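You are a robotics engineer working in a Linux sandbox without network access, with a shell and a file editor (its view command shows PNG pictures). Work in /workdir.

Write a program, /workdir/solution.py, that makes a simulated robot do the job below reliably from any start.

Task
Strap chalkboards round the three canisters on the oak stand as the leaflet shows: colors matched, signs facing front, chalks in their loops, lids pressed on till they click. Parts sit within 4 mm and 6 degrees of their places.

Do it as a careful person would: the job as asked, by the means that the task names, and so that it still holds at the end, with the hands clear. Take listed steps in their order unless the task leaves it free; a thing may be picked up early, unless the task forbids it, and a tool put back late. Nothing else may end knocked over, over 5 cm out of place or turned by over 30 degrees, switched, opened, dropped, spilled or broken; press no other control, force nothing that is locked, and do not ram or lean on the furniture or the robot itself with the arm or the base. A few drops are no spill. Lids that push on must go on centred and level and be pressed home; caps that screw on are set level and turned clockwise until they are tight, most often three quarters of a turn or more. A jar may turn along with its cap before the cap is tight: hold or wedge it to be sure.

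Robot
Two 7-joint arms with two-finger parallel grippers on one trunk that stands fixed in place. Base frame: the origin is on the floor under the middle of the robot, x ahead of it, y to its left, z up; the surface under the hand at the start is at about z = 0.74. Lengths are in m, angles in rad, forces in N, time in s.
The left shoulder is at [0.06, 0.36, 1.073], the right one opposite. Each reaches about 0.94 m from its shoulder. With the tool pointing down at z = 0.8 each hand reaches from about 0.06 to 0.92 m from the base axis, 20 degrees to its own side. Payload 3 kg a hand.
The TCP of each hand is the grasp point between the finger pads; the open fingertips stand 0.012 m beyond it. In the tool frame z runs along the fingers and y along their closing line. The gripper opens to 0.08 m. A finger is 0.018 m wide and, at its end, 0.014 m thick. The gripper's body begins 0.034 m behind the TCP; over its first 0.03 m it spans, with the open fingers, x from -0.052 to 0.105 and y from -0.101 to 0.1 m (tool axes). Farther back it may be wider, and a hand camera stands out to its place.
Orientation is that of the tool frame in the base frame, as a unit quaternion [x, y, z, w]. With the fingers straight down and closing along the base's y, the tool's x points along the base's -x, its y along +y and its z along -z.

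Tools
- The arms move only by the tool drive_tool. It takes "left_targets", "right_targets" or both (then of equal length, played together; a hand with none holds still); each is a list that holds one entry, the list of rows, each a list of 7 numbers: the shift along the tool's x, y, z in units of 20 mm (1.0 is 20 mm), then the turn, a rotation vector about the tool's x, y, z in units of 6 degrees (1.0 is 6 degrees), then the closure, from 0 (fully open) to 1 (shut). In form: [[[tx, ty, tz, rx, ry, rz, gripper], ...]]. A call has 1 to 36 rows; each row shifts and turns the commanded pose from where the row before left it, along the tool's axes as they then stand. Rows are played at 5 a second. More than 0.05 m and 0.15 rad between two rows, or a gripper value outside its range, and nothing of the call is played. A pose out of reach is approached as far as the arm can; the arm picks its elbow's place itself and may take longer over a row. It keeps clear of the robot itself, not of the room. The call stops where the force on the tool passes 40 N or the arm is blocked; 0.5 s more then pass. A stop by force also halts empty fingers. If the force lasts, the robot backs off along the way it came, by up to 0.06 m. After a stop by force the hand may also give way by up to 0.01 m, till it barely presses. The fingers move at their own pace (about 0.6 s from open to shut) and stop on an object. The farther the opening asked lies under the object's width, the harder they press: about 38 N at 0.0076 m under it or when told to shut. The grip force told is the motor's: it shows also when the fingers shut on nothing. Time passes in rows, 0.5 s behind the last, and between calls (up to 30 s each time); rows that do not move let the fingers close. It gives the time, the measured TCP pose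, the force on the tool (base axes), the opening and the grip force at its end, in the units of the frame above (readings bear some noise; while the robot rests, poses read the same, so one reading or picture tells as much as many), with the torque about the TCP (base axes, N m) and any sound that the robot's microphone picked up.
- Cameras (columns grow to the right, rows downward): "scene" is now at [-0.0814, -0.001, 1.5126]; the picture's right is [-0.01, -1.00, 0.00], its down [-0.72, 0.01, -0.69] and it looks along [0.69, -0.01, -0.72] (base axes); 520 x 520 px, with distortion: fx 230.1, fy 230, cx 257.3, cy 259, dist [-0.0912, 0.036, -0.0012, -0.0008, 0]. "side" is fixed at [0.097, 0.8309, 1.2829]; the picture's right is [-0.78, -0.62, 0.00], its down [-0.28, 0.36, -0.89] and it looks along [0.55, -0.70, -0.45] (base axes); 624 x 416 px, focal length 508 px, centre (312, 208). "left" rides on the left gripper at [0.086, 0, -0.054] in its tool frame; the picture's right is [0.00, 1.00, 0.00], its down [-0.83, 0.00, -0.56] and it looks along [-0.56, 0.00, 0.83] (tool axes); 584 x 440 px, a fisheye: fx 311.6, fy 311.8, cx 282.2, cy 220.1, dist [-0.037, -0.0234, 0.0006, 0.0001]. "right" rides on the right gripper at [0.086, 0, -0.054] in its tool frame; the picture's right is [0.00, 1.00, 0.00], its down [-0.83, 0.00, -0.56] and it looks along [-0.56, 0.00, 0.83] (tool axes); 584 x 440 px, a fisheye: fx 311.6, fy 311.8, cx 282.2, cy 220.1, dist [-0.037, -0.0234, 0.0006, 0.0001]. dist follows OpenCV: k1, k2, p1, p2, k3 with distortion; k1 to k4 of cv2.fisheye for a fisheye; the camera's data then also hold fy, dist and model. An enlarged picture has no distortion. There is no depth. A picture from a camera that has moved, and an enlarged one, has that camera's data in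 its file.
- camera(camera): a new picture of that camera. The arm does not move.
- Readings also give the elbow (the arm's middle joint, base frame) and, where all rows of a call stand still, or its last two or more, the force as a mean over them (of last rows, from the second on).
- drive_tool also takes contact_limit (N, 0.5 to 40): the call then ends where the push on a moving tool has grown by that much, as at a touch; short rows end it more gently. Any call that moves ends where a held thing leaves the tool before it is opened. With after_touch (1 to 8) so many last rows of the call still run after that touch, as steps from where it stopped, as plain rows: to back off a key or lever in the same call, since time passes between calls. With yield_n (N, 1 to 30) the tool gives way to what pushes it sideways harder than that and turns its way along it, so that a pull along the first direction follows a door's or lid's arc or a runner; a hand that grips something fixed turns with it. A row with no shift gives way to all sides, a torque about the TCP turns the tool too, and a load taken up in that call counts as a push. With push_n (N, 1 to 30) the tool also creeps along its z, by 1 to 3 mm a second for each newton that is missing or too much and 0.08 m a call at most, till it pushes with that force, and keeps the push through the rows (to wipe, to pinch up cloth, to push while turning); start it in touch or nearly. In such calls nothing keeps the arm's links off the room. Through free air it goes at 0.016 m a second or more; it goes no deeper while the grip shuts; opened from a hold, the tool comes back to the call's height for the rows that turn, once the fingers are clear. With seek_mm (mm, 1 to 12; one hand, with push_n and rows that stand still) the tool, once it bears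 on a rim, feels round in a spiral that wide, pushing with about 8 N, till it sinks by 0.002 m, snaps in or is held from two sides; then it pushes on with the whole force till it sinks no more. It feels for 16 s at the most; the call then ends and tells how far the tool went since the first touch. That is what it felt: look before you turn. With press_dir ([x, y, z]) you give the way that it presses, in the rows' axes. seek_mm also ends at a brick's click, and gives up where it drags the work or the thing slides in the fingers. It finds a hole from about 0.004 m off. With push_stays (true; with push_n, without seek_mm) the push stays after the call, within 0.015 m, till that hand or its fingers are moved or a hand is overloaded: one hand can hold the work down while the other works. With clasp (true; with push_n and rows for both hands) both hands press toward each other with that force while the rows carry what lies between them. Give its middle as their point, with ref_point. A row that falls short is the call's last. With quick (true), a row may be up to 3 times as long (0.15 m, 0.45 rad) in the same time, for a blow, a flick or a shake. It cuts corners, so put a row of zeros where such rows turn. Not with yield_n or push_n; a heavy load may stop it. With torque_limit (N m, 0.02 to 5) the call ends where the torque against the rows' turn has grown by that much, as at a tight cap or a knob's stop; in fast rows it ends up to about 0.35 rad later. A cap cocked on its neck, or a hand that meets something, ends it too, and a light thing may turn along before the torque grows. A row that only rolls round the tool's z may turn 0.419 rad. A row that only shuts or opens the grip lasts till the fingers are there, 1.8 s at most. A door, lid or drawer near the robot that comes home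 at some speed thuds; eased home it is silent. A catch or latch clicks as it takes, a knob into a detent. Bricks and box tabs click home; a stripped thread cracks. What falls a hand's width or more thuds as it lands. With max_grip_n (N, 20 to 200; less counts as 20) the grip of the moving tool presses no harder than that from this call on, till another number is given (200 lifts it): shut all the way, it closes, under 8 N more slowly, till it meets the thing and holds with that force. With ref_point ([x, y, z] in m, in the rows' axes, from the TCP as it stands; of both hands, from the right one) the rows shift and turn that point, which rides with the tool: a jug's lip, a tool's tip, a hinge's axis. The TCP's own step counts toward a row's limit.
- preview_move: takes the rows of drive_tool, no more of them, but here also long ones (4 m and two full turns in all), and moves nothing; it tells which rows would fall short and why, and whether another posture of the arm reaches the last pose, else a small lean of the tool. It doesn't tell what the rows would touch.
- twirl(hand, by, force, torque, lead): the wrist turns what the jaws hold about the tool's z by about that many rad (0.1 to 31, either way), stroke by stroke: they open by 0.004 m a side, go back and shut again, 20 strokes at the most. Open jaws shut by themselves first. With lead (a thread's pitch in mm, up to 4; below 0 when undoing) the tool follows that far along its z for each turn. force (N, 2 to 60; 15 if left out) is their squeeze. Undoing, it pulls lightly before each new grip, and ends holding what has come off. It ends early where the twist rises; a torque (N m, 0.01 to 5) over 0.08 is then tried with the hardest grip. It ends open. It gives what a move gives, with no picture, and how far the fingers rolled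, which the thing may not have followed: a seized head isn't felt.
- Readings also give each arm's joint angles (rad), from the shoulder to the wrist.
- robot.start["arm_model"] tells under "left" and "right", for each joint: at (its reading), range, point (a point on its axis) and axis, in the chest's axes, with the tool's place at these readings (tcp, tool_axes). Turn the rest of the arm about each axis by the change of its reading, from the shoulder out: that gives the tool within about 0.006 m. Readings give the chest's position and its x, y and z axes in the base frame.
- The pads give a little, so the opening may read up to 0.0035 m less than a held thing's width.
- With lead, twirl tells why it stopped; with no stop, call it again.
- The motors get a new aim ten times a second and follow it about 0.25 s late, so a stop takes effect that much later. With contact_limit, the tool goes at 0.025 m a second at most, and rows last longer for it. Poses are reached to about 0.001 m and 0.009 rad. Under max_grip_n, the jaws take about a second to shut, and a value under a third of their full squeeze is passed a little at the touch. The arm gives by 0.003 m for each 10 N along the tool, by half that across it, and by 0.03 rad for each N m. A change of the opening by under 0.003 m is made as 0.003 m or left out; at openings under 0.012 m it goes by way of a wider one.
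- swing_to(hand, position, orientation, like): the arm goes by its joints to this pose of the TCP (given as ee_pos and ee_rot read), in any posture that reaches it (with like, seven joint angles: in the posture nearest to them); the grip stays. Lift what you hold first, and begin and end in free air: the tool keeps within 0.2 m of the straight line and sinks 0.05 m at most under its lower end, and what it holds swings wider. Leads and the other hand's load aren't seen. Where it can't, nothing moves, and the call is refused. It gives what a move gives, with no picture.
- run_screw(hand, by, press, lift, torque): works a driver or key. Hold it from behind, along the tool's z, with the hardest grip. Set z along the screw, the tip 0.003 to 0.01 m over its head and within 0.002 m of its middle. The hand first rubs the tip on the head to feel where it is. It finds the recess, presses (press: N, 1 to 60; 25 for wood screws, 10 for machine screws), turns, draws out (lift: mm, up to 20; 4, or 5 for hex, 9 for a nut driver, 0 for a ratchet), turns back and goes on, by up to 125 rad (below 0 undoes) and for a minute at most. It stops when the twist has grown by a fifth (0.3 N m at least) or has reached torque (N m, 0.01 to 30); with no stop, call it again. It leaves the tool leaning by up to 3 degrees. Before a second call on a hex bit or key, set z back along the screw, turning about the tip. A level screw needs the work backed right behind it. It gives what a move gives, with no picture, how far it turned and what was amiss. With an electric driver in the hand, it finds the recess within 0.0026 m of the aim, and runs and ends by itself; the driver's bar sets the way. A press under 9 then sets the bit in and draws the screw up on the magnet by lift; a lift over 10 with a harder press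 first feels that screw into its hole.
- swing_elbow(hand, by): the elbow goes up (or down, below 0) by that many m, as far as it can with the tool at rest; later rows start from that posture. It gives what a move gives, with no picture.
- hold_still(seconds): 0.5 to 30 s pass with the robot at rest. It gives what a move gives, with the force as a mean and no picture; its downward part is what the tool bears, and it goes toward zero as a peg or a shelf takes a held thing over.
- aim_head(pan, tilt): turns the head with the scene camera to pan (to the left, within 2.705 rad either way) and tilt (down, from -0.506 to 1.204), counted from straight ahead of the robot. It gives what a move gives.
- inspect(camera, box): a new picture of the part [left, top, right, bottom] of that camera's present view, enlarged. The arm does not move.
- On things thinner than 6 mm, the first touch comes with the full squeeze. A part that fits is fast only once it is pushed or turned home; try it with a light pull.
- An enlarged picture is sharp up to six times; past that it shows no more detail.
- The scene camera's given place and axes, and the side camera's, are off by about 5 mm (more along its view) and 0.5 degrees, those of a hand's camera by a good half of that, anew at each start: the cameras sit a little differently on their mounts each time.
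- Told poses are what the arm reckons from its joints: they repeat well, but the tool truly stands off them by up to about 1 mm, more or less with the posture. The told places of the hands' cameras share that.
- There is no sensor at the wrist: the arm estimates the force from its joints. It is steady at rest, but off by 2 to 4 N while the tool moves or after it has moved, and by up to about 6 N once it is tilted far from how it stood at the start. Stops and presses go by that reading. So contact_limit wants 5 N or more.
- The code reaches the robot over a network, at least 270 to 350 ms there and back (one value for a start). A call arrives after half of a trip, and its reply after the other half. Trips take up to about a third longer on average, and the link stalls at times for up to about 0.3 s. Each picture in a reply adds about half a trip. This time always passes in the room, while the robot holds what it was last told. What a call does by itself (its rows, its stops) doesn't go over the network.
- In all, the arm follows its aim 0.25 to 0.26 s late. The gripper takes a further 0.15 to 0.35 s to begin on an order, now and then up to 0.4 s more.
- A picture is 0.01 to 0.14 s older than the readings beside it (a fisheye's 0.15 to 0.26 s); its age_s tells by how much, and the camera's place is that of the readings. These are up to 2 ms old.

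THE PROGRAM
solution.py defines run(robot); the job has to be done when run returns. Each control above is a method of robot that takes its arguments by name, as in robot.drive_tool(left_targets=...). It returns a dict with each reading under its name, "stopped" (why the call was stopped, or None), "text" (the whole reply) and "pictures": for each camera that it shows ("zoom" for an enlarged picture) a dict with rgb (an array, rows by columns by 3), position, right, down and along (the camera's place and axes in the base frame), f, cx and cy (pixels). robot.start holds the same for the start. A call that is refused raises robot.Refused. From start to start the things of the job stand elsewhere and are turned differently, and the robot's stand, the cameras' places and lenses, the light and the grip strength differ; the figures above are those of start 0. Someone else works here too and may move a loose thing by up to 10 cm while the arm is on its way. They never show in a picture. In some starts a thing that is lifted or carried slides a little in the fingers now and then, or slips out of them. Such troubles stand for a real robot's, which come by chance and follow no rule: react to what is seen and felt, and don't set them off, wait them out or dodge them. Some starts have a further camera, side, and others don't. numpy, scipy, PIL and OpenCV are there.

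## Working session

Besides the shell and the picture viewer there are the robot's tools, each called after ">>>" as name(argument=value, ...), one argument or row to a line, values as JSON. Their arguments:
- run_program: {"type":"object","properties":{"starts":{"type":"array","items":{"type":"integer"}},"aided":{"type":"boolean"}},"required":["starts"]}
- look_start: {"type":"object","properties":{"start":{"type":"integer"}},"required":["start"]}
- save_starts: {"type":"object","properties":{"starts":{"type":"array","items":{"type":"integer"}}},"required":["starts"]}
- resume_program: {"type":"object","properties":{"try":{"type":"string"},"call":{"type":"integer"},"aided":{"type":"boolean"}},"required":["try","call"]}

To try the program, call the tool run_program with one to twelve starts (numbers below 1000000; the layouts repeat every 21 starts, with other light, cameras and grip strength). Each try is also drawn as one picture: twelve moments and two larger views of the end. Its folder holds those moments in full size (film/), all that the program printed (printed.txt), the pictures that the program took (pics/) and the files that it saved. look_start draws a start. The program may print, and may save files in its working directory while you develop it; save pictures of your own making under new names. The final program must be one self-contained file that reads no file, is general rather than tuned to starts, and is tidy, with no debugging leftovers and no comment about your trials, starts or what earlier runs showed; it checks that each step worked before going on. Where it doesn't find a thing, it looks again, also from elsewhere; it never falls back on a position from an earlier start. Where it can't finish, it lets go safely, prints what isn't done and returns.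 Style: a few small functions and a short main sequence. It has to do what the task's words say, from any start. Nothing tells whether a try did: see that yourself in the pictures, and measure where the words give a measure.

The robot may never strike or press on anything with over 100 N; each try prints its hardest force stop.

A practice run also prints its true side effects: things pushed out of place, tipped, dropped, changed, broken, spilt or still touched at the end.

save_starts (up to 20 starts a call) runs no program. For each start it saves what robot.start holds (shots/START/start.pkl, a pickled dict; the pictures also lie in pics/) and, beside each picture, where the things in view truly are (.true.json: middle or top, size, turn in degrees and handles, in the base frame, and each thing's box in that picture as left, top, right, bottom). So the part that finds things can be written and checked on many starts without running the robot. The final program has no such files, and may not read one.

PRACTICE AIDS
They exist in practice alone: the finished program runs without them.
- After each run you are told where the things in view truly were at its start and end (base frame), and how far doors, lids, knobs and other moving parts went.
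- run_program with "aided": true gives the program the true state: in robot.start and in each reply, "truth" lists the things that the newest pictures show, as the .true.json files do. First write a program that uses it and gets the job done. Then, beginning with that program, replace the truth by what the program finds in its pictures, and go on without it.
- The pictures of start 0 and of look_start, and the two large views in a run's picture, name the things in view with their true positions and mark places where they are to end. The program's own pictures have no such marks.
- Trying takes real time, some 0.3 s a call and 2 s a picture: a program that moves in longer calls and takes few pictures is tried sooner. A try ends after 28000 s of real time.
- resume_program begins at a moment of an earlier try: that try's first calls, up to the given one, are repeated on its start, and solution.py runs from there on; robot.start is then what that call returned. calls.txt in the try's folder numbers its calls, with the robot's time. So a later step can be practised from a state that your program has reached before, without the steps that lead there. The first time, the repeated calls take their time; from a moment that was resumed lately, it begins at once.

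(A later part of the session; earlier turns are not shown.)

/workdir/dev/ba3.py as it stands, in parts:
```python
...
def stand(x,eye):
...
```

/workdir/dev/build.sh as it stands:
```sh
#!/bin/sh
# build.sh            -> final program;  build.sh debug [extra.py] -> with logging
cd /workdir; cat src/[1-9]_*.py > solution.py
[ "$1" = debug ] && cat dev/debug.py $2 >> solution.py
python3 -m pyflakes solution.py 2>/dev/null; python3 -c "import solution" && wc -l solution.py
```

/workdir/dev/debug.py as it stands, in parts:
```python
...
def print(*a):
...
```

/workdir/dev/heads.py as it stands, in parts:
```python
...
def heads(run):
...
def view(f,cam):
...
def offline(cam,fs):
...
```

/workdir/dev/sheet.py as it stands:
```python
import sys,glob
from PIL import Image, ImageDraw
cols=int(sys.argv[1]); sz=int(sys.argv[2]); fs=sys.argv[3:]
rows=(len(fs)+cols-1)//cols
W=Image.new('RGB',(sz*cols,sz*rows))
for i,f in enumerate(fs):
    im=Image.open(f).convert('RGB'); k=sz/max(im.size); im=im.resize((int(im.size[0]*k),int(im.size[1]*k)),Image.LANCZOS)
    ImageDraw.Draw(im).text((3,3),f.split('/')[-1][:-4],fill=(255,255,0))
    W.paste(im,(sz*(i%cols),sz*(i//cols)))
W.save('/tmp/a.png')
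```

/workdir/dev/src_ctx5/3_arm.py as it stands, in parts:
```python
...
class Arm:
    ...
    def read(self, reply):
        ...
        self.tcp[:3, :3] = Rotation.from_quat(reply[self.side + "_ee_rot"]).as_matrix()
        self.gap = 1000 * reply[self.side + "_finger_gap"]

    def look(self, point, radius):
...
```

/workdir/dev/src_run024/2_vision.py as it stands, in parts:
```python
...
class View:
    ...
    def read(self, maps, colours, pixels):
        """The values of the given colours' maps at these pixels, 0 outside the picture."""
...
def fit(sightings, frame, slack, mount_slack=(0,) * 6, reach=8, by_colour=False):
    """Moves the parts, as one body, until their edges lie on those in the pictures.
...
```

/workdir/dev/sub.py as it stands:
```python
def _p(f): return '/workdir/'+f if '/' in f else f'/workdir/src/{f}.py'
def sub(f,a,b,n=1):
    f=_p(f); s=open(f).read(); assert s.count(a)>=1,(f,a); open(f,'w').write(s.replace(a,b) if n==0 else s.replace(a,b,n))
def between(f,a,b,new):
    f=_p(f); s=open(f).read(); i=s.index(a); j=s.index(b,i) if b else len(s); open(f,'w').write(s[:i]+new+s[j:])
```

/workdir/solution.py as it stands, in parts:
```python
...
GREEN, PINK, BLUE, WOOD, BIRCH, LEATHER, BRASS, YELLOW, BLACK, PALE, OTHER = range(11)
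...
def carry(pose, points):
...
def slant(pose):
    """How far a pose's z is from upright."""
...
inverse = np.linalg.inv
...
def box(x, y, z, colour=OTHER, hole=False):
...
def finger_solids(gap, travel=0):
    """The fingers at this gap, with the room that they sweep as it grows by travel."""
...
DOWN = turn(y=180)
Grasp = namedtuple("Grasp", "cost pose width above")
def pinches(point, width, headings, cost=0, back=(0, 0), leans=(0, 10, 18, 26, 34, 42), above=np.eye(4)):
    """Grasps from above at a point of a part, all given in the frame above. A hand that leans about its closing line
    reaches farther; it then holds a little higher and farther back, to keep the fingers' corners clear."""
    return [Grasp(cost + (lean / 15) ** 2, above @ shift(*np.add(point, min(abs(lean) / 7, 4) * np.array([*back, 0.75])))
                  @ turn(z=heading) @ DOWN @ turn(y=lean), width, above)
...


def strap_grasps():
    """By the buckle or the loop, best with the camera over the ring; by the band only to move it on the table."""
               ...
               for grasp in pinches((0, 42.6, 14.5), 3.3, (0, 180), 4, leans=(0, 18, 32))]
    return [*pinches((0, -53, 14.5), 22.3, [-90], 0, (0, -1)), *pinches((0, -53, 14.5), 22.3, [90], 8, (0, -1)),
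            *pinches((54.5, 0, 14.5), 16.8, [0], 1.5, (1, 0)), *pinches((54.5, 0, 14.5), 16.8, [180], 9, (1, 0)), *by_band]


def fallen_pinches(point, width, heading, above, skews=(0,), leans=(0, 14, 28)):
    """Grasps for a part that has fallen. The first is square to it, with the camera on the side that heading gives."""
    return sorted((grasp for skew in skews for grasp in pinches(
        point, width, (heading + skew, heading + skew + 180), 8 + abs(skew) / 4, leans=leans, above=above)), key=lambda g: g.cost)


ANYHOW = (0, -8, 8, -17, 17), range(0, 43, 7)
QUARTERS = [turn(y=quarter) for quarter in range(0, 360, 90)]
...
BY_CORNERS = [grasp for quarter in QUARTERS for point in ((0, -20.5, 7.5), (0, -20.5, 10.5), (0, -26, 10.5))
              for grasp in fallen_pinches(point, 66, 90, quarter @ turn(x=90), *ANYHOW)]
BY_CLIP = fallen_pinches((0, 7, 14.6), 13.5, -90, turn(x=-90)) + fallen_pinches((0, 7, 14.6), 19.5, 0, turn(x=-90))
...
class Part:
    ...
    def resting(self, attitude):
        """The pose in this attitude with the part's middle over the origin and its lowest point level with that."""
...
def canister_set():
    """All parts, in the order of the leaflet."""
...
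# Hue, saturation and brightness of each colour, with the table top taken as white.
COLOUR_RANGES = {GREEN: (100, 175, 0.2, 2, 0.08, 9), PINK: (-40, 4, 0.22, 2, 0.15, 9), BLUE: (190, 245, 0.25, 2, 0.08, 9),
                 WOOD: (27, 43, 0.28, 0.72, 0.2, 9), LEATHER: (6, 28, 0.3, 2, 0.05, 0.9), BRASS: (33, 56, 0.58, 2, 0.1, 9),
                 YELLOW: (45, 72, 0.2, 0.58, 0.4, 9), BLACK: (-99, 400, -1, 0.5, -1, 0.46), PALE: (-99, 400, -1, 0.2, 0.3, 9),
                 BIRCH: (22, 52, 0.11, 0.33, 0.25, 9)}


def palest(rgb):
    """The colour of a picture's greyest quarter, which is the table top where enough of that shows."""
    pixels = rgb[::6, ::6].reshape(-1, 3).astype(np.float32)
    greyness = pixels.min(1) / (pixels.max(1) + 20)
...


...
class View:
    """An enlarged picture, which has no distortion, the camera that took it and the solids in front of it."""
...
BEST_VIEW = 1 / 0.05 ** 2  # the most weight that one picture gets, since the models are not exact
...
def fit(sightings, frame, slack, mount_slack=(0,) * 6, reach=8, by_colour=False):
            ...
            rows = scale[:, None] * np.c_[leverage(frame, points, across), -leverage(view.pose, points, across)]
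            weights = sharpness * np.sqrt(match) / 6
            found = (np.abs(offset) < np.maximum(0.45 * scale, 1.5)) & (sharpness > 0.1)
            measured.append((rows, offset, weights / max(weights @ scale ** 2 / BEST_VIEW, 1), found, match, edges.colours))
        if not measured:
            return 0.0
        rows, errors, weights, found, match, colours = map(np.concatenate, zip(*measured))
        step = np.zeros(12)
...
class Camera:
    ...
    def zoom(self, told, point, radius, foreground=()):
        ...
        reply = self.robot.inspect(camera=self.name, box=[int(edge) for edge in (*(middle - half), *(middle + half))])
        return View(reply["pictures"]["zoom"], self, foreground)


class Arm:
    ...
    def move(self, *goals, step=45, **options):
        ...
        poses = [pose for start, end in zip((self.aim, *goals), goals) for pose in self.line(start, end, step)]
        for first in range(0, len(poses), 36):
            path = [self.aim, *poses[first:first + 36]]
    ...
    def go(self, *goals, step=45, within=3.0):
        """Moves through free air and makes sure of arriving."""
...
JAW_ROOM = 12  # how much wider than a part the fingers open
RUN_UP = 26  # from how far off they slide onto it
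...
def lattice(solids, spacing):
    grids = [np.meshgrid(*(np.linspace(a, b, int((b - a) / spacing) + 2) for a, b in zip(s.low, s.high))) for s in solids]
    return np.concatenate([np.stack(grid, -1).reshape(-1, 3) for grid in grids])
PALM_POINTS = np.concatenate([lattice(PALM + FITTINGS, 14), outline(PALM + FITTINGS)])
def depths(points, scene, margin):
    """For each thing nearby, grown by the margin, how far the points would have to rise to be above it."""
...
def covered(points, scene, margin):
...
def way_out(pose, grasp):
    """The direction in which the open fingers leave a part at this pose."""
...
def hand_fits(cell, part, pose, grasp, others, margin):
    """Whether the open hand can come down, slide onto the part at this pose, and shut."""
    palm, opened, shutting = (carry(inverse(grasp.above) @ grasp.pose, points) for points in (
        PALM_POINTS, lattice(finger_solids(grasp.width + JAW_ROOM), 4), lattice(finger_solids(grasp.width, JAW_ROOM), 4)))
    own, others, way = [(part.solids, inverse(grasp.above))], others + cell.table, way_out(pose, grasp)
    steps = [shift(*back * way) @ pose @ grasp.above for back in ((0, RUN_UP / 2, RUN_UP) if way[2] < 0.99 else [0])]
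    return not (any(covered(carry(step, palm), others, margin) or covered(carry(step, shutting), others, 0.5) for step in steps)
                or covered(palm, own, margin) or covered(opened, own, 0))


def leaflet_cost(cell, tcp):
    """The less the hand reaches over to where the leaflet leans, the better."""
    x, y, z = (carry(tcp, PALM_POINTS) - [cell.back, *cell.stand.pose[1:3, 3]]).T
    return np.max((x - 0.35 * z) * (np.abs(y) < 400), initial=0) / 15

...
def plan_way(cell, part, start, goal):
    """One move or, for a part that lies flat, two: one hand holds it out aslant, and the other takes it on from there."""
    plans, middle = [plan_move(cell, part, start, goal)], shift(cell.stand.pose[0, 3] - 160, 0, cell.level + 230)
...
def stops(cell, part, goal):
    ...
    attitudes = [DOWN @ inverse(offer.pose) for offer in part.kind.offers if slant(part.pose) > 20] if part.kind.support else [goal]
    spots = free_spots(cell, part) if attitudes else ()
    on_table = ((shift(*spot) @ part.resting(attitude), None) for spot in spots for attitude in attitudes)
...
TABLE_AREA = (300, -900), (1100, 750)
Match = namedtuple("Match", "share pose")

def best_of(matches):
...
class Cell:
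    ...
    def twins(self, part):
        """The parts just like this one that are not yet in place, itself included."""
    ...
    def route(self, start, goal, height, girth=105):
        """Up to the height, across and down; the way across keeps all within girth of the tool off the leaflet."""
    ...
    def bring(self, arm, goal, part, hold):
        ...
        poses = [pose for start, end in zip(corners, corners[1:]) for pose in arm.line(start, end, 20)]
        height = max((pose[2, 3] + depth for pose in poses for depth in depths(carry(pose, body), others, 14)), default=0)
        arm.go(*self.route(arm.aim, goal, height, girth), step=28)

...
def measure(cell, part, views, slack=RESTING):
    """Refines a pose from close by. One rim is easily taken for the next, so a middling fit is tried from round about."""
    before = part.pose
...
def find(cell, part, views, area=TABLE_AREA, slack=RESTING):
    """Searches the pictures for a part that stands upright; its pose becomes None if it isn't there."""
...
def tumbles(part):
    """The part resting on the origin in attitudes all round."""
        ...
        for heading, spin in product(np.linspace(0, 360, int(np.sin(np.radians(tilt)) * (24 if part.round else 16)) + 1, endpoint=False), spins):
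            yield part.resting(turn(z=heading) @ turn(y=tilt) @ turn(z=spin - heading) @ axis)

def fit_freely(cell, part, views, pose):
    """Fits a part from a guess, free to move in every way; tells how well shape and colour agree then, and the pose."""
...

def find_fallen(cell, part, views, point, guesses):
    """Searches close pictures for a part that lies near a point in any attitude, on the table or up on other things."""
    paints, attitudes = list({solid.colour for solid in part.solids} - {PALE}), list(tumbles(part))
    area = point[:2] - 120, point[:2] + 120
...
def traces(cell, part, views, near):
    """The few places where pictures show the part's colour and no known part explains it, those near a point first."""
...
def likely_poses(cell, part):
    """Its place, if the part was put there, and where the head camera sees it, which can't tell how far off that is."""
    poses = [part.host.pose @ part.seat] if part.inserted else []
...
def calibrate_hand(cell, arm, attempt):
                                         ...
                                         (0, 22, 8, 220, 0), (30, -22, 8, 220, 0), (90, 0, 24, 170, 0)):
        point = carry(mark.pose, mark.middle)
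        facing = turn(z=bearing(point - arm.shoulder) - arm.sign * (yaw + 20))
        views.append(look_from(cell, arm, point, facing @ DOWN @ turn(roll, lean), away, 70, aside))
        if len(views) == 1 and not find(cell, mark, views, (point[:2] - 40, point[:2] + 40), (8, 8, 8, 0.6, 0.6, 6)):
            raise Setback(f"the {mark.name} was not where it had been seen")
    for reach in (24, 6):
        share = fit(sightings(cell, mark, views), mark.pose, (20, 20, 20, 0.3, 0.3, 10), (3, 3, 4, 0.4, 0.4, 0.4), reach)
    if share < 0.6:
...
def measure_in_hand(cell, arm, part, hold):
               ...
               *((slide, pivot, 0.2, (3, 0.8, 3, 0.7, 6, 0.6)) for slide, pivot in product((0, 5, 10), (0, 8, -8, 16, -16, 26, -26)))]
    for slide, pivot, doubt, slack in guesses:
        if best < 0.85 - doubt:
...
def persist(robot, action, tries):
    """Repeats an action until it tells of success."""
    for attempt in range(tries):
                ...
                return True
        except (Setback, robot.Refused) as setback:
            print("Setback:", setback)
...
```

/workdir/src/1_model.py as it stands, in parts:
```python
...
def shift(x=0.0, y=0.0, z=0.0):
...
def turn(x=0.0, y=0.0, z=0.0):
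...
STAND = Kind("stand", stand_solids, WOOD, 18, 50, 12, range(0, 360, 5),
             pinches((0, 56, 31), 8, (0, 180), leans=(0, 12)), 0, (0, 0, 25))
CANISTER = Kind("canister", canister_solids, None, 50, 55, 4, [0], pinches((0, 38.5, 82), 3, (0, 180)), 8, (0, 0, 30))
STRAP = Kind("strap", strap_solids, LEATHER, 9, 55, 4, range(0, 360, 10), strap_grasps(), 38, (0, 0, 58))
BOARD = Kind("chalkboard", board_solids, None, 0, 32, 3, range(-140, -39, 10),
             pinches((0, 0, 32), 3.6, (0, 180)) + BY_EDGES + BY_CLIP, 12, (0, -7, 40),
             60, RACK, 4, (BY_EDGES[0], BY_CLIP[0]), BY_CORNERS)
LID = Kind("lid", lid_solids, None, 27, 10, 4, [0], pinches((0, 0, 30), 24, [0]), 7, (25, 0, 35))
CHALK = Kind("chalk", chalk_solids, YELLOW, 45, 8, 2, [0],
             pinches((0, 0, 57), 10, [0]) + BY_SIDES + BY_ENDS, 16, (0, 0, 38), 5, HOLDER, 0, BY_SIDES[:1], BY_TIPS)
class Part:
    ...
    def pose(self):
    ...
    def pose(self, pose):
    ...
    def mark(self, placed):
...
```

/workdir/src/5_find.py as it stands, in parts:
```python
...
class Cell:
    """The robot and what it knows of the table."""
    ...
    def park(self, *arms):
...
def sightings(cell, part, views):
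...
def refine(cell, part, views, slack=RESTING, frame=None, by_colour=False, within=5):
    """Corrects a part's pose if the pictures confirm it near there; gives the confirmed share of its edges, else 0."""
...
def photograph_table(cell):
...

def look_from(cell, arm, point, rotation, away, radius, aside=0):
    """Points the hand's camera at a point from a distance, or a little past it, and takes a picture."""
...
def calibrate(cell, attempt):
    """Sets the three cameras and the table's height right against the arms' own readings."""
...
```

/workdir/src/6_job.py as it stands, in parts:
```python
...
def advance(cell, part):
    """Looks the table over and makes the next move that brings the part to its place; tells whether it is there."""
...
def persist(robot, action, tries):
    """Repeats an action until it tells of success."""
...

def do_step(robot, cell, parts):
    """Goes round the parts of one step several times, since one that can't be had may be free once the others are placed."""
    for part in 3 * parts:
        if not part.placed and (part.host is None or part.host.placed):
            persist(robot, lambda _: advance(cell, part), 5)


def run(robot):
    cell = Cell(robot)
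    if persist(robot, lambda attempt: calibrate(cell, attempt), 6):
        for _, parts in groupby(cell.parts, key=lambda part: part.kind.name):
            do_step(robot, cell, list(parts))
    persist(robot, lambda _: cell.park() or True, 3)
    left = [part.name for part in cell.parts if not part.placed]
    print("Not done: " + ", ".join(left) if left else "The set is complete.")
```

```bash
cd /workdir; cat > dev/review.py <<'E'
# review.py RUNS : head-camera evidence for parts at their places, in every survey of the run (stand fixed; 0 before placing)
exec(open('/workdir/dev/heads.py').read())
for run in sys.argv[1:]:
    cam,H=heads(run); log=open(run+'/log.txt').read()
    st=np.array(re.findall(r'SURVEY sts:(\S+)',log)[-1].split(','),float)
    c=offline(cam,H[-1]); c.stand.pose=shift(st[0],st[1],740)@turn(z=st[2]); 
    for p in c.parts[1:]: p.placed=True; p.local=p.seat
    refine(c,c.stand,c.views); out=[]
    for kind,before in ((BOARD,(STAND,CANISTER,STRAP)),(CHALK,(STAND,CANISTER,STRAP,BOARD,LID))):
        row=[]
        for p in [p for p in c.parts if p.kind is kind]:
            r=[]
            for fs in H[-1:]+H[len(H)//3:len(H)//3+1] if kind is BOARD else H[-1:]+H[-5:-4]:
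                c.views=[view(f,cam) for f in fs]; p.local=p.seat
                s=fit(sightings(c,p,c.views),shift(*p.pose[:3,3]),(2,2,1.5,2,2,3),reach=6,by_colour=True)
                r.append('%.2f'%s); p.local=p.seat
            row.append('/'.join(r))
        out.append(' '.join(row))
    print(run[-12:],' | '.join(out),flush=True)
E
export OMP_NUM_THREADS=1; python3 dev/review.py runs/025_start* runs/022_start*
```

```text
025_start130 0.88/0.22 0.83/0.19 0.92/0.23 | 0.95/0.95 0.93/0.00 0.00/0.00
025_start133 0.31/0.26 0.93/0.23 0.89/0.22 | 0.91/0.95 0.93/0.00 0.00/0.00
025_start136 0.89/0.88 0.16/0.16 0.00/0.23 | 0.90/0.97 0.90/0.00 0.00/0.00
025_start137 0.86/0.22 0.80/0.23 0.90/0.40 | 0.88/0.88 0.92/0.00 0.00/0.00
025_start140 0.89/0.25 0.89/0.19 0.91/0.44 | 0.95/0.95 0.93/0.00 0.00/0.00
025_start141 0.30/0.24 0.19/0.25 0.22/0.22 | 0.92/0.00 0.95/0.00 0.00/0.00
022_start110 0.89/0.21 0.90/0.21 0.91/0.34 | 0.94/0.00 0.90/0.00 0.00/0.00
022_start111 0.88/0.25 0.86/0.17 0.87/0.39 | 0.98/0.00 0.98/0.00 0.00/0.00
022_start112 0.87/0.25 0.86/0.18 0.89/0.36 | 1.00/0.00 0.93/0.00 0.00/0.00
022_start113 0.91/0.21 0.85/0.20 0.89/0.16 | 0.86/0.00 0.95/0.00 0.00/0.00
022_start114 0.81/0.22 0.82/0.29 0.85/0.23 | 0.92/0.00 0.87/0.00 0.00/0.00
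022_start115 0.88/0.23 0.90/0.19 0.91/0.39 | 0.93/0.97 0.00/0.00 1.00/0.00
022_start116 0.88/0.34 0.81/0.24 0.92/0.39 | 0.95/0.00 0.92/0.00 0.00/0.00
022_start117 0.91/0.19 0.90/0.25 0.89/0.41 | 0.81/0.00 0.86/0.00 0.00/0.00
022_start118 0.90/0.29 0.92/0.23 0.87/0.20 | 0.93/0.00 0.87/0.00 0.00/0.00
022_start119 0.90/0.22 0.86/0.16 0.91/0.25 | 0.90/0.00 0.87/0.00 0.00/0.00
022_start120 0.88/0.15 0.85/0.20 0.93/0.31 | 0.95/0.00 0.95/0.00 0.00/0.00
022_start121 0.88/0.17 0.86/0.19 0.90/0.32 | 0.93/0.00 0.94/0.00 0.00/0.00
```

```bash
cd /workdir; cat > /tmp/e.py <<'E'
exec(open('/workdir/dev/sub.py').read())
sub('5_find','def look_from(','''def review(cell):
    """Boards and chalks sit loosely; one that the head camera no longer sees in its place has to be done again."""
    photograph_table(cell)
    for part in cell.parts:
        if part.placed and part.kind.support and not refine(cell, part, cell.views, by_colour=True):
            part.mark(False)
            part.left_at = part.pose[:3, 3]
    return True


def look_from(''')
between('6_job','def do_step(',None,'''def do_step(robot, cell, parts):
    """Goes round the parts of one step several times, since one that can't be had may be free once the others are placed."""
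    for _ in range(3):
        due = [part for part in parts if not part.placed and (part.host is None or part.host.placed)]
        for part in due:
            persist(robot, lambda _: advance(cell, part), 5)
        if due:
            persist(robot, lambda _: review(cell), 3)


def run(robot):
    cell = Cell(robot)
    steps = [list(parts) for _, parts in groupby(cell.parts, key=lambda part: part.kind.name)]
    if persist(robot, lambda attempt: calibrate(cell, attempt), 6):
        for parts in steps + steps:  # the second pass makes up for anything that was left or came undone
            do_step(robot, cell, parts)
    persist(robot, lambda _: cell.park() or True, 3)
    left = [part.name for part in cell.parts if not part.placed]
    print("Not done: " + ", ".join(left) if left else "The set is complete.")
''')
E
python3 /tmp/e.py; dev/build.sh; grep -E "DROPPED|HUNT" runs/025_start141/log.txt runs/025_start136/log.txt | cut -c1-210 | head -20; cd runs/025_start141/v; ls | sed 's/.png//' | sort -n | awk '$1>215 && $1<320' | tr '\n' ' '
```

```text
1423 solution.py
runs/025_start141/log.txt:[218  401.2] DROPPED chalkboard (green) [685.3  19.6 953.5] {'centre': [0.67, 0.016, 0.769], 'yaw': -86.0, 'tilt': 40, 'foot_top_z': [0.737, 0.802]} stand [753.77 -96.04 -89.54]
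runs/025_start141/log.txt:[235  466.1] HUNT chalkboard (green) [669.86  15.07 769.59] tilt 140 az 10 cpu 41.2
runs/025_start141/log.txt:[257  507.1] DROPPED chalkboard (pink) [664.5 -22.5 970.2] {'centre': [0.669, 0.074, 0.773], 'yaw': -175.0, 'tilt': 89, 'foot_top_z': [0.739, 0.807]} stand [753.77 -96.04 -89.54]
runs/025_start141/log.txt:[274  571.9] HUNT chalkboard (pink) [669.94  73.95 772.14] tilt 88 az 94 cpu 41.6
runs/025_start141/log.txt:[296  610.5] DROPPED chalkboard (blue) [ 659.9 -108.2  956.1] {'centre': [0.67, -0.081, 0.771], 'yaw': -89.0, 'tilt': 39, 'foot_top_z': [0.74, 0.802]} stand [753.77 -96.04 -89.54]
runs/025_start141/log.txt:[313  674.3] HUNT chalkboard (blue) [669.65  14.46 770.33] tilt 143 az 8 cpu 45.4
runs/025_start141/log.txt:[330  742.3] HUNT chalkboard (green) [670.08  13.28 769.28] tilt 38 az -172 cpu 174.0
runs/025_start141/log.txt:[347  809.8] HUNT chalkboard (pink) [669.8   74.29 772.36] tilt 89 az 94 cpu 44.6
runs/025_start141/log.txt:[364  876.5] HUNT chalkboard (blue) [669.43  14.55 770.75] tilt 143 az 7 cpu 38.6
runs/025_start141/log.txt:[381  944.1] HUNT chalkboard (green) [670.09  13.17 768.8 ] tilt 38 az -172 cpu 179.8
runs/025_start141/log.txt:[398 1013.2] HUNT chalkboard (pink) [669.56  73.97 772.96] tilt 89 az 94 cpu 39.3
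runs/025_start141/log.txt:[415 1080.2] HUNT chalkboard (blue) [671.09 -81.83 771.38] tilt 141 az 2 cpu 41.1
runs/025_start141/log.txt:[468 1192.0] HUNT lid (pink) [569.6  269.13 758.02] tilt 0 az -57 cpu 10.6
runs/025_start136/log.txt:[231  426.9] DROPPED chalkboard (pink) [746.3 -48.8 957.1] {'centre': [0.751, -0.024, 0.777], 'yaw': -86.0, 'tilt': 7, 'foot_top_z': [0.736, 0.818]} stand [812.91 -46.2  -87.95]
runs/025_start136/log.txt:[248  490.1] HUNT chalkboard (pink) [750.41 -23.64 776.9 ] tilt 7 az 93 cpu 41.7
runs/025_start136/log.txt:[270  539.9] DROPPED chalkboard (blue) [ 706.4 -103.6  956.9] {'centre': [0.71, -0.055, 0.746], 'yaw': -72.0, 'tilt': 91, 'foot_top_z': [0.735, 0.757]} stand [812.91 -46.2  -87.95]
runs/025_start136/log.txt:[287  603.7] HUNT chalkboard (blue) [709.62 -27.75 751.83] tilt 93 az -171 cpu 43.2
runs/025_start136/log.txt:[323  713.2] HUNT chalkboard (blue) [573.6  274.68 747.43] tilt 87 az 0 cpu 45.7
runs/025_start136/log.txt:[723 1724.7] DROPPED chalk (blue) [ 680.7 -223.   974.5] {'centre': [0.664, -0.216, 0.745], 'yaw': -73.0, 'tilt': 90, 'foot_top_z': [0.74, 0.75]} stand [812.91 -46.2  -87.95]
runs/025_start136/log.txt:[740 1757.3] HUNT chalk (blue) [ 663.65 -215.12  745.4 ] tilt 90 az -163 cpu 2.3
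216 217 218 219 220 221 224 226 231 233 236 237 238 241 243 255 256 257 258 259 260 263 265 270 272 275 276 277 280 282 294 295 296 297 298 299 302 304 309 311 314 315 316 319 
```

```bash
cd /workdir/runs/025_start141/v; python3 /workdir/dev/sheet.py 4 260 224.png 233.png 263.png 272.png 298.png 302.png ../../025_start136/v/237.png ../../025_start136/v/276.png
```

```text
(no output)
```

View /tmp/a.png

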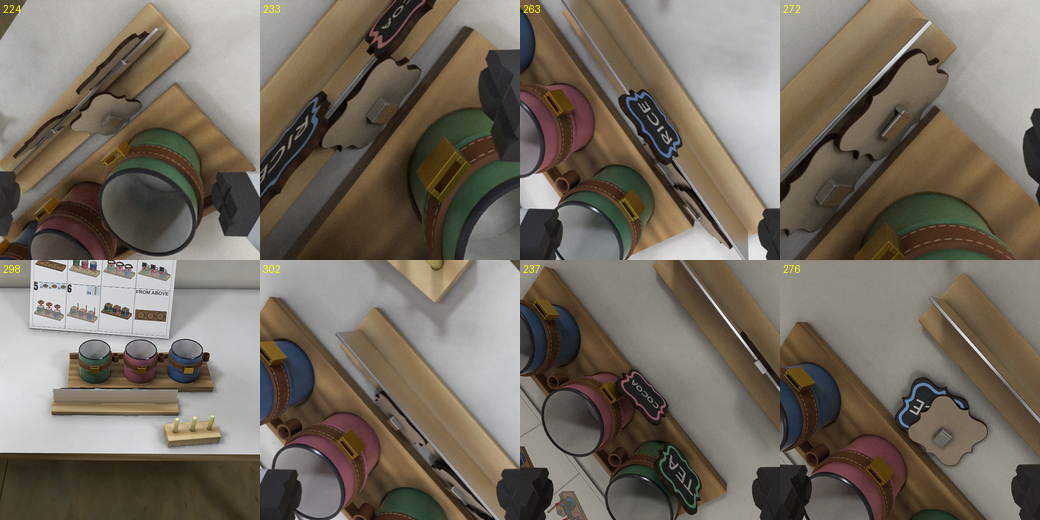

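```bash
cd /workdir
awk 'length>120{print FILENAME":"FNR": "length}' src/*.py | tr '\n' ' '; echo; grep -n '' solution.py | awk 'length>126' | cut -c1-170; python3 - <<'E'
import numpy as np
from scipy.spatial import KDTree
s=np.zeros((0,3)); print(KDTree(s).query_ball_point(s,20,return_length=True))
E
```

```text
src/1_model.py:218: 127 src/1_model.py:231: 121 src/1_model.py:241: 123 src/1_model.py:247: 130 src/1_model.py:252: 125 src/1_model.py:267: 123 src/1_model.py:298: 123 src/2_vision.py:6: 122 src/2_vision.py:7: 123 src/2_vision.py:8: 126 src/2_vision.py:139: 124 src/3_arm.py:26: 126 src/3_arm.py:46: 123 src/3_arm.py:84: 126 src/4_plan.py:12: 122 src/4_plan.py:40: 122 src/4_plan.py:43: 128 src/4_plan.py:98: 122 src/4_plan.py:138: 132 src/4_plan.py:142: 126 src/4_plan.py:147: 127 src/5_find.py:29: 125 src/5_find.py:69: 122 src/5_find.py:95: 122 src/5_find.py:136: 129 src/5_find.py:138: 145 src/5_find.py:154: 130 src/5_find.py:183: 130 src/5_find.py:255: 123 src/5_find.py:273: 121 src/5_find.py:298: 134 src/5_find.py:306: 121 src/6_job.py:56: 132 src/6_job.py:57: 134 src/6_job.py:100: 123 src/6_job.py:246: 125 
218:FITTINGS = [box((-53, -22), (-17, 17), (-83, -45)), box((72, 106), (-14, 14), (-85, -48)), box((22, 72), (-7, 7), (-105, -68)),
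241:            *pinches((54.5, 0, 14.5), 16.8, [0], 1.5, (1, 0)), *pinches((54.5, 0, 14.5), 16.8, [180], 9, (1, 0)), *by_band]
247:        point, width, (heading + skew, heading + skew + 180), 8 + abs(skew) / 4, leans=leans, above=above)), key=lambda g: g.cost)
252:BY_EDGES = [grasp for quarter in QUARTERS for point, tipped in (((0, -20.5, 7.5), 90), ((0, -20.5, 10), 90), ((0, 0, 24), 0))
267:Kind = namedtuple("Kind", "name solids colour core size grain turns grasps entry hover height support drop offers rescues",
298:        self.middle, self.radius = (corners.min(0) + corners.max(0)) / 2, np.sort(np.ptp(corners, axis=0))[1:].mean() * 0.6
339:                 WOOD: (27, 43, 0.28, 0.72, 0.2, 9), LEATHER: (6, 28, 0.3, 2, 0.05, 0.9), BRASS: (33, 56, 0.58, 2, 0.1, 9),
340:                 YELLOW: (45, 72, 0.2, 0.58, 0.4, 9), BLACK: (-99, 400, -1, 0.5, -1, 0.46), PALE: (-99, 400, -1, 0.2, 0.3, 9),
471:            measured.append((rows, offset, weights / max(weights @ scale ** 2 / BEST_VIEW, 1), found, match, edges.colours))
568:        middle = np.clip([self.lens["cx"], self.lens["cy"]] + focal * spread * np.array([x, y]) / off_axis, half, size - half)
588:        self.gap, self.force = 1000 * reply[self.side + "_finger_gap"], np.linalg.norm(reply[self.side + "_contact_force"])
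626:            rows = [[*map(float, to_step(inverse(a) @ b) / ([20] * 3 + [6] * 3)), float(np.clip(1 - self.opening / 80, 0, 1))]
709:    return not (any(covered(carry(step, palm), others, margin) or covered(carry(step, shutting), others, 0.5) for step in steps)
804:    attitudes = [DOWN @ inverse(offer.pose) for offer in part.kind.offers if slant(part.pose) > 20] if part.kind.support else [goal]
808:    yield from ((twin.host.pose @ twin.seat, twin.host) for twin in cell.twins(part) if twin is not part and twin.host.placed)
813:    return [grasp for grasp in grasps if any(easiest_hold(cell, arm, part, part.pose, grasp)[0] < np.inf for arm in cell.arms)]
859:        supports = [(p.kind.support, p.pose if p.taken_from is None else p.taken_from) for p in self.parts if p.kind.support]
966:    axis, spins = (turn(x=90), range(0, 90, 15)) if part.kind is BOARD else (np.eye(4), [0] if part.round else range(0, 360, 24))
968:        for heading, spin in product(np.linspace(0, 360, int(np.sin(np.radians(tilt)) * (24 if part.round else 16)) + 1, endpoint=False), spins):
984:    return best_of(fit_freely(cell, part, views, pose @ shift(z=part.middle[2]) @ way @ shift(z=-part.middle[2])) for way in ways)
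1013:    alike = [(grown(p.solids, 5), p.pose) for p in cell.parts if p is not part and p.colour == part.colour and p.pose is not None]
1085:    yield from sorted([*traces(cell, part, cell.views, near), near], key=lambda point: np.linalg.norm(point - near) or 170)
1128:    for yaw, roll, lean, away, aside in ((-30, 0, -14, 230, 0), (-80, 0, 24, 210, 0), (-10, 0, 15, 200, 110), (-10, 0, 15, 200, -110),
1216:    guesses = [(0, 0, 0, (0.6, 0.8, 0.6, 0.7, 1.2, 0.6)), *((slide, 0, 0.06, (0.6, 0.8, 3, 0.7, 1.2, 0.6)) for slide in (2, 6, 10)),
1217:               *((slide, pivot, 0.2, (3, 0.8, 3, 0.7, 6, 0.6)) for slide, pivot in product((0, 5, 10), (0, 8, -8, 16, -16, 26, -26)))]
1260:    entry, seat = kind.entry * bool(host or kind.support and slant(goal) < 10), inverse(host.pose) @ goal if host else None
1406:    """Goes round the parts of one step several times, since one that can't be had may be free once the others are placed."""
[]
```

```bash
cd /workdir; cp solution.py /tmp/before_tidy.py; cat > /tmp/e.py <<'E'
exec(open('/workdir/dev/sub.py').read())
M,V,A,P,F,J='1_model','2_vision','3_arm','4_plan','5_find','6_job'
sub(M,'''FITTINGS = [box((-53, -22), (-17, 17), (-83, -45)), box((72, 106), (-14, 14), (-85, -48)), box((22, 72), (-7, 7), (-105, -68)),
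            box((-42, 42), (-60, 60), (-150, -110))]''','''FITTINGS = [box((-53, -22), (-17, 17), (-83, -45)), box((72, 106), (-14, 14), (-85, -48)),
            box((22, 72), (-7, 7), (-105, -68)), box((-42, 42), (-60, 60), (-150, -110))]''')
between(M,'    return [Grasp(cost + (lean / 15)','def strap_grasps','''    grasps = []
    for heading, lean in product(headings, sorted({*leans, *np.negative(leans)})):
        where = np.add(point, min(abs(lean) / 7, 4) * np.array([*back, 0.75]))
        pose = above @ shift(*where) @ turn(z=heading) @ DOWN @ turn(y=lean)
        grasps.append(Grasp(cost + (lean / 15) ** 2, pose, width, above))
    return grasps


''')
between(M,'    return [*pinches((0, -53, 14.5)','def fallen_pinches','''    buckle, loop = (0, -53, 14.5), (54.5, 0, 14.5)
    return [*pinches(buckle, 22.3, [-90], 0, (0, -1)), *pinches(buckle, 22.3, [90], 8, (0, -1)),
            *pinches(loop, 16.8, [0], 1.5, (1, 0)), *pinches(loop, 16.8, [180], 9, (1, 0)), *by_band]


''')
between(M,'    return sorted((grasp for skew in skews','ANYHOW =','''    grasps = []
    for skew in skews:
        headings = heading + skew, heading + skew + 180
        grasps += pinches(point, width, headings, 8 + abs(skew) / 4, leans=leans, above=above)
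    return sorted(grasps, key=lambda grasp: grasp.cost)


''')
sub(M,'ANYHOW = (0, -8, 8, -17, 17), range(0, 43, 7)','ANYHOW = {"skews": (0, -8, 8, -17, 17), "leans": range(0, 43, 7)}')
sub(M,'*ANYHOW)','**ANYHOW)',0)
sub(M,'BY_EDGES = [grasp for quarter in QUARTERS for point,','BY_EDGES = [grasp for quarter in QUARTERS\n            for point,')
sub(M,'''Kind = namedtuple("Kind", "name solids colour core size grain turns grasps entry hover height support drop offers rescues",
                  defaults=(0, (), 0, (), ()))''','''Kind = namedtuple("Kind", "name solids colour core size grain turns grasps entry hover "
                          "height support drop offers rescues", defaults=(0, (), 0, (), ()))''')
sub(M,'''        self.middle, self.radius = (corners.min(0) + corners.max(0)) / 2, np.sort(np.ptp(corners, axis=0))[1:].mean() * 0.6''',
'''        self.middle = (corners.min(0) + corners.max(0)) / 2
        self.radius = np.sort(np.ptp(corners, axis=0))[1:].mean() * 0.6''')
between(V,'COLOUR_RANGES = ','\n\ndef palest','''COLOUR_RANGES = {
    GREEN: (100, 175, 0.2, 2, 0.08, 9), PINK: (-40, 4, 0.22, 2, 0.15, 9), BLUE: (190, 245, 0.25, 2, 0.08, 9),
    WOOD: (27, 43, 0.28, 0.72, 0.2, 9), LEATHER: (6, 28, 0.3, 2, 0.05, 0.9), BRASS: (33, 56, 0.58, 2, 0.1, 9),
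    YELLOW: (45, 72, 0.2, 0.58, 0.4, 9), BLACK: (-99, 400, -1, 0.5, -1, 0.46), PALE: (-99, 400, -1, 0.2, 0.3, 9),
    BIRCH: (22, 52, 0.11, 0.33, 0.25, 9)}
''')
sub(V,'''            weights = sharpness * np.sqrt(match) / 6
''','''            weights = sharpness * np.sqrt(match) / 6
            weights /= max(weights @ scale ** 2 / BEST_VIEW, 1)
''')
sub(V,'weights / max(weights @ scale ** 2 / BEST_VIEW, 1), found','weights, found')
between(A,'        middle = np.clip([self.lens["cx"]','        return View(','''        middle = [self.lens["cx"], self.lens["cy"]] + focal * spread * np.array([x, y]) / off_axis
        middle = np.clip(middle, half, size - half)
        reply = self.robot.inspect(camera=self.name, box=[int(edge) for edge in (*(middle - half), *(middle + half))])
''')
sub(A,'''        self.gap, self.force = 1000 * reply[self.side + "_finger_gap"], np.linalg.norm(reply[self.side + "_contact_force"])''',
'''        self.gap = 1000 * reply[self.side + "_finger_gap"]
        self.force = np.linalg.norm(reply[self.side + "_contact_force"])''')
sub(A,'''        for first in range(0, len(poses), 36):''','''        closure = float(np.clip(1 - self.opening / 80, 0, 1))
        for first in range(0, len(poses), 36):''')
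sub(A,'''float(np.clip(1 - self.opening / 80, 0, 1))]
                    for a, b''','''closure]
                    for a, b''')
sub(P,'''    grids = [np.meshgrid(*(np.linspace(a, b, int((b - a) / spacing) + 2) for a, b in zip(s.low, s.high))) for s in solids]''',
'''    grids = [np.meshgrid(*(np.linspace(a, b, int((b - a) / spacing) + 2) for a, b in zip(solid.low, solid.high)))
             for solid in solids]''')
between(P,'    palm, opened, shutting = (carry(','def leaflet_cost','''    palm, opened, shutting = (carry(inverse(grasp.above) @ grasp.pose, points) for points in (
        PALM_POINTS, lattice(finger_solids(grasp.width + JAW_ROOM), 4),
        lattice(finger_solids(grasp.width, JAW_ROOM), 4)))
    own, others, way = [(part.solids, inverse(grasp.above))], others + cell.table, way_out(pose, grasp)
    for back in (0, RUN_UP / 2, RUN_UP) if way[2] < 0.99 else [0]:
        step = shift(*back * way) @ pose @ grasp.above
        if covered(carry(step, palm), others, margin) or covered(carry(step, shutting), others, 0.5):
            return False
    return not (covered(palm, own, margin) or covered(opened, own, 0))


''')
sub(P,'''    """One move or, for a part that lies flat, two: one hand holds it out aslant, and the other takes it on from there."""''',
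'''    """One move or, for a part that lies flat, two: one hand holds it out aslant, and the other takes it on."""''')
between(P,'    attitudes = [DOWN @ inverse(offer.pose)','    spots = free_spots','''    flat = [DOWN @ inverse(offer.pose) for offer in part.kind.offers if slant(part.pose) > 20]
    attitudes = flat if part.kind.support else [goal]
''')
sub(P,'''    yield from ((twin.host.pose @ twin.seat, twin.host) for twin in cell.twins(part) if twin is not part and twin.host.placed)''',
'''    for twin in cell.twins(part):
        if twin is not part and twin.host.placed:
            yield twin.host.pose @ twin.seat, twin.host''')
sub(P,'''    return [grasp for grasp in grasps if any(''','''    """Those of the grasps by which some hand can take the part where it is."""
    return [grasp for grasp in grasps
            if any(''')
sub(F,'''p.taken_from) for p in self.parts if p.kind.support]''','''p.taken_from)
                    for p in self.parts if p.kind.support]''')
sub(F,'''        height = max((pose[2, 3] + depth for pose in poses for depth in depths(carry(pose, body), others, 14)), default=0)
        arm.go(*self.route(arm.aim, goal, height, girth), step=28)''','''        heights = [pose[2, 3] + depth for pose in poses for depth in depths(carry(pose, body), others, 14)]
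        arm.go(*self.route(arm.aim, goal, max(heights, default=0), girth), step=28)''')
sub(F,'''    """Refines a pose from close by. One rim is easily taken for the next, so a middling fit is tried from round about."""''',
'''    """Refines a pose from close by. One rim is easily taken for the next, so a middling fit is redone from aside."""''')
between(F,'    axis, spins = (turn(x=90)','            yield part.resting(turn(z=heading)','''    axis, spins = np.eye(4), [0] if part.round else range(0, 360, 24)
    if part.kind is BOARD:
        axis, spins = turn(x=90), range(0, 90, 15)
    tilts, around = (13, 24) if part.round else (9, 16)
    for tilt in np.linspace(0, 180, tilts):
        headings = np.linspace(0, 360, int(np.sin(np.radians(tilt)) * around) + 1, endpoint=False)
        for heading, spin in product(headings, spins):
''')
between(F,'    return best_of(fit_freely(cell, part, views, pose @ shift(z=part.middle[2])','\n\ndef find_fallen','''    middle = shift(z=part.middle[2])
    return best_of(fit_freely(cell, part, views, pose @ middle @ way @ inverse(middle)) for way in ways)
''')
sub(F,'''p.pose) for p in cell.parts if p is not part and p.colour == part.colour''','''p.pose) for p in cell.parts
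             if p is not part and p.colour == part.colour''')
sub(F,'''    yield from sorted([*traces(cell, part, cell.views, near), near], key=lambda point: np.linalg.norm(point - near) or 170)''',
'''    points = [*traces(cell, part, cell.views, near), near]
    yield from sorted(points, key=lambda point: np.linalg.norm(point - near) or 170)''')
sub(F,'''    """Its place, if the part was put there, and where the head camera sees it, which can't tell how far off that is."""''',
'''    """Its place, if the part was put there, and where the head camera sees it, at several distances."""''')
between(F,'    for yaw, roll, lean, away, aside in ((','        point = carry(mark.pose','''    for yaw, roll, lean, away, aside in STANDPOINTS:
''')
sub(F,'Match = namedtuple(','''# From where a hand looks at a part to calibrate its camera: yaw, roll, lean, distance and aim past the part.
STANDPOINTS = [(-30, 0, -14, 230, 0), (-80, 0, 24, 210, 0), (-10, 0, 15, 200, 110), (-10, 0, 15, 200, -110),
               (0, 22, 8, 220, 0), (30, -22, 8, 220, 0), (90, 0, 24, 170, 0)]
Match = namedtuple(''')
sub(F,'''        if len(views) == 1 and not find(cell, mark, views, (point[:2] - 40, point[:2] + 40), (8, 8, 8, 0.6, 0.6, 6)):''',
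'''        area = point[:2] - 40, point[:2] + 40
        if len(views) == 1 and not find(cell, mark, views, area, (8, 8, 8, 0.6, 0.6, 6)):''')
sub(F,'''    for reach in (24, 6):
        share = fit(sightings(cell, mark, views), mark.pose, (20, 20, 20, 0.3, 0.3, 10), (3, 3, 4, 0.4, 0.4, 0.4), reach)''',
'''    seen = sightings(cell, mark, views)
    for reach in (24, 6):
        share = fit(seen, mark.pose, (20, 20, 20, 0.3, 0.3, 10), (3, 3, 4, 0.4, 0.4, 0.4), reach)''')
between(J,'    guesses = [(0, 0, 0, (0.6','    for slide, pivot, doubt','''    guesses = [(0, 0, 0, (0.6, 0.8, 0.6, 0.7, 1.2, 0.6))]
    guesses += [(slide, 0, 0.06, (0.6, 0.8, 3, 0.7, 1.2, 0.6)) for slide in (2, 6, 10)]
    guesses += [(slide, pivot, 0.2, (3, 0.8, 3, 0.7, 6, 0.6))
                for slide, pivot in product((0, 5, 10), (0, 8, -8, 16, -16, 26, -26))]
''')
sub(J,'''    entry, seat = kind.entry * bool(host or kind.support and slant(goal) < 10), inverse(host.pose) @ goal if host else None''',
'''    entry = kind.entry if host or kind.support and slant(goal) < 10 else 0
    seat = inverse(host.pose) @ goal if host else None''')
sub(J,'''    """Goes round the parts of one step several times, since one that can't be had may be free once the others are placed."""''',
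'''    """Goes round a step's parts several times, since one that can't be had may be free once the others are placed."""''')
sub(J,'''    """Repeats an action until it tells of success."""''','''    """Repeats an action until it tells of success. A fit that has gone astray counts as a setback too."""''')
sub(J,'except (Setback, robot.Refused) as','except (Setback, robot.Refused, ValueError) as')
E
python3 /tmp/e.py && dev/build.sh; awk 'length>120{print FNR": "$0}' solution.py; grep -n "^# ---" solution.py
python3 - <<'E'
import sys,importlib.util,numpy as np
def load(f,n):
    s=importlib.util.spec_from_file_location(n,f); m=importlib.util.module_from_spec(s); s.loader.exec_module(m); return m
a,b=load('/tmp/before_tidy.py','a'),load('/workdir/solution.py','b')
for k in 'STAND CANISTER STRAP BOARD LID CHALK'.split():
    for f in ('grasps','offers','rescues'):
        x,y=getattr(getattr(a,k),f),getattr(getattr(b,k),f); assert len(x)==len(y) and all(p.cost==q.cost and np.allclose(p.pose,q.pose) and p.width==q.width for p,q in zip(x,y)),(k,f)
for p,q in zip(a.canister_set(),b.canister_set()): assert np.allclose(list(a.tumbles(p)),list(b.tumbles(q))) and p.radius==q.radius
print('same')
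E
```

```text
1461 solution.py
1137:     """Finds a part that may have fallen: looks from two sides at each lead, and from two more at what seems to be it."""
21:# ---------------------------------------------------------------- poses
68:# ---------------------------------------------------------------- solids
162:# ---------------------------------------------------------------- the parts
344:# ---------------------------------------------------------------- pictures
556:# ---------------------------------------------------------------- the robot
683:# ---------------------------------------------------------------- planning
856:# ---------------------------------------------------------------- knowing where things are
1198:# ---------------------------------------------------------------- moving parts
same
```

```bash
cd /workdir; python3 - <<'E'
exec(open('/workdir/dev/sub.py').read())
sub('5_find','''"""Finds a part that may have fallen: looks from two sides at each lead, and from two more at what seems to be it."""''','''"""Finds a part that may have fallen: looks at each lead from two sides, and from two more if it seems right."""''')
E
dev/build.sh; cp solution.py dev/solution_run026_final.py; ls runs/020_start100; ls runs/020_start100/pics | tail -4; head -c 600 runs/020_start100/calls.txt; tail -3 runs/020_start100/calls.txt | cut -c1-300
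```

```text
1461 solution.py
calls.txt
film
film.png
pics
printed.txt
solution.py
487_zoom.json
487_zoom.png
488_zoom.json
488_zoom.png
1 0.2 s camera
2 0.7 s camera
3 2.3 s aim_head
4 2.6 s camera
5 4.1 s drive_tool
6 7.1 s swing_to
7 8.3 s drive_tool
8 11.2 s swing_to
9 11.5 s inspect
10 12.0 s inspect
11 12.5 s inspect
12 41.4 s swing_to
13 42.9 s drive_tool
14 43.2 s inspect
15 46.9 s drive_tool
16 47.2 s inspect
17 50.4 s drive_tool
18 50.7 s inspect
19 52.7 s drive_tool
20 53.1 s inspect
21 54.9 s drive_tool
22 55.3 s inspect
23 58.4 s drive_tool
24 58.7 s inspect
25 62.0 s drive_tool
26 62.3 s inspect
27 66.0 s drive_tool
28 69.3 s swing_to
29 72.1 s swing_to
30 74.0 s drive_tool
31 74.3 s inspect
32 78.7 s drive_tool
3442 822.9 s inspect
443 824.5 s drive_tool
444 827.6 s swing_to
```

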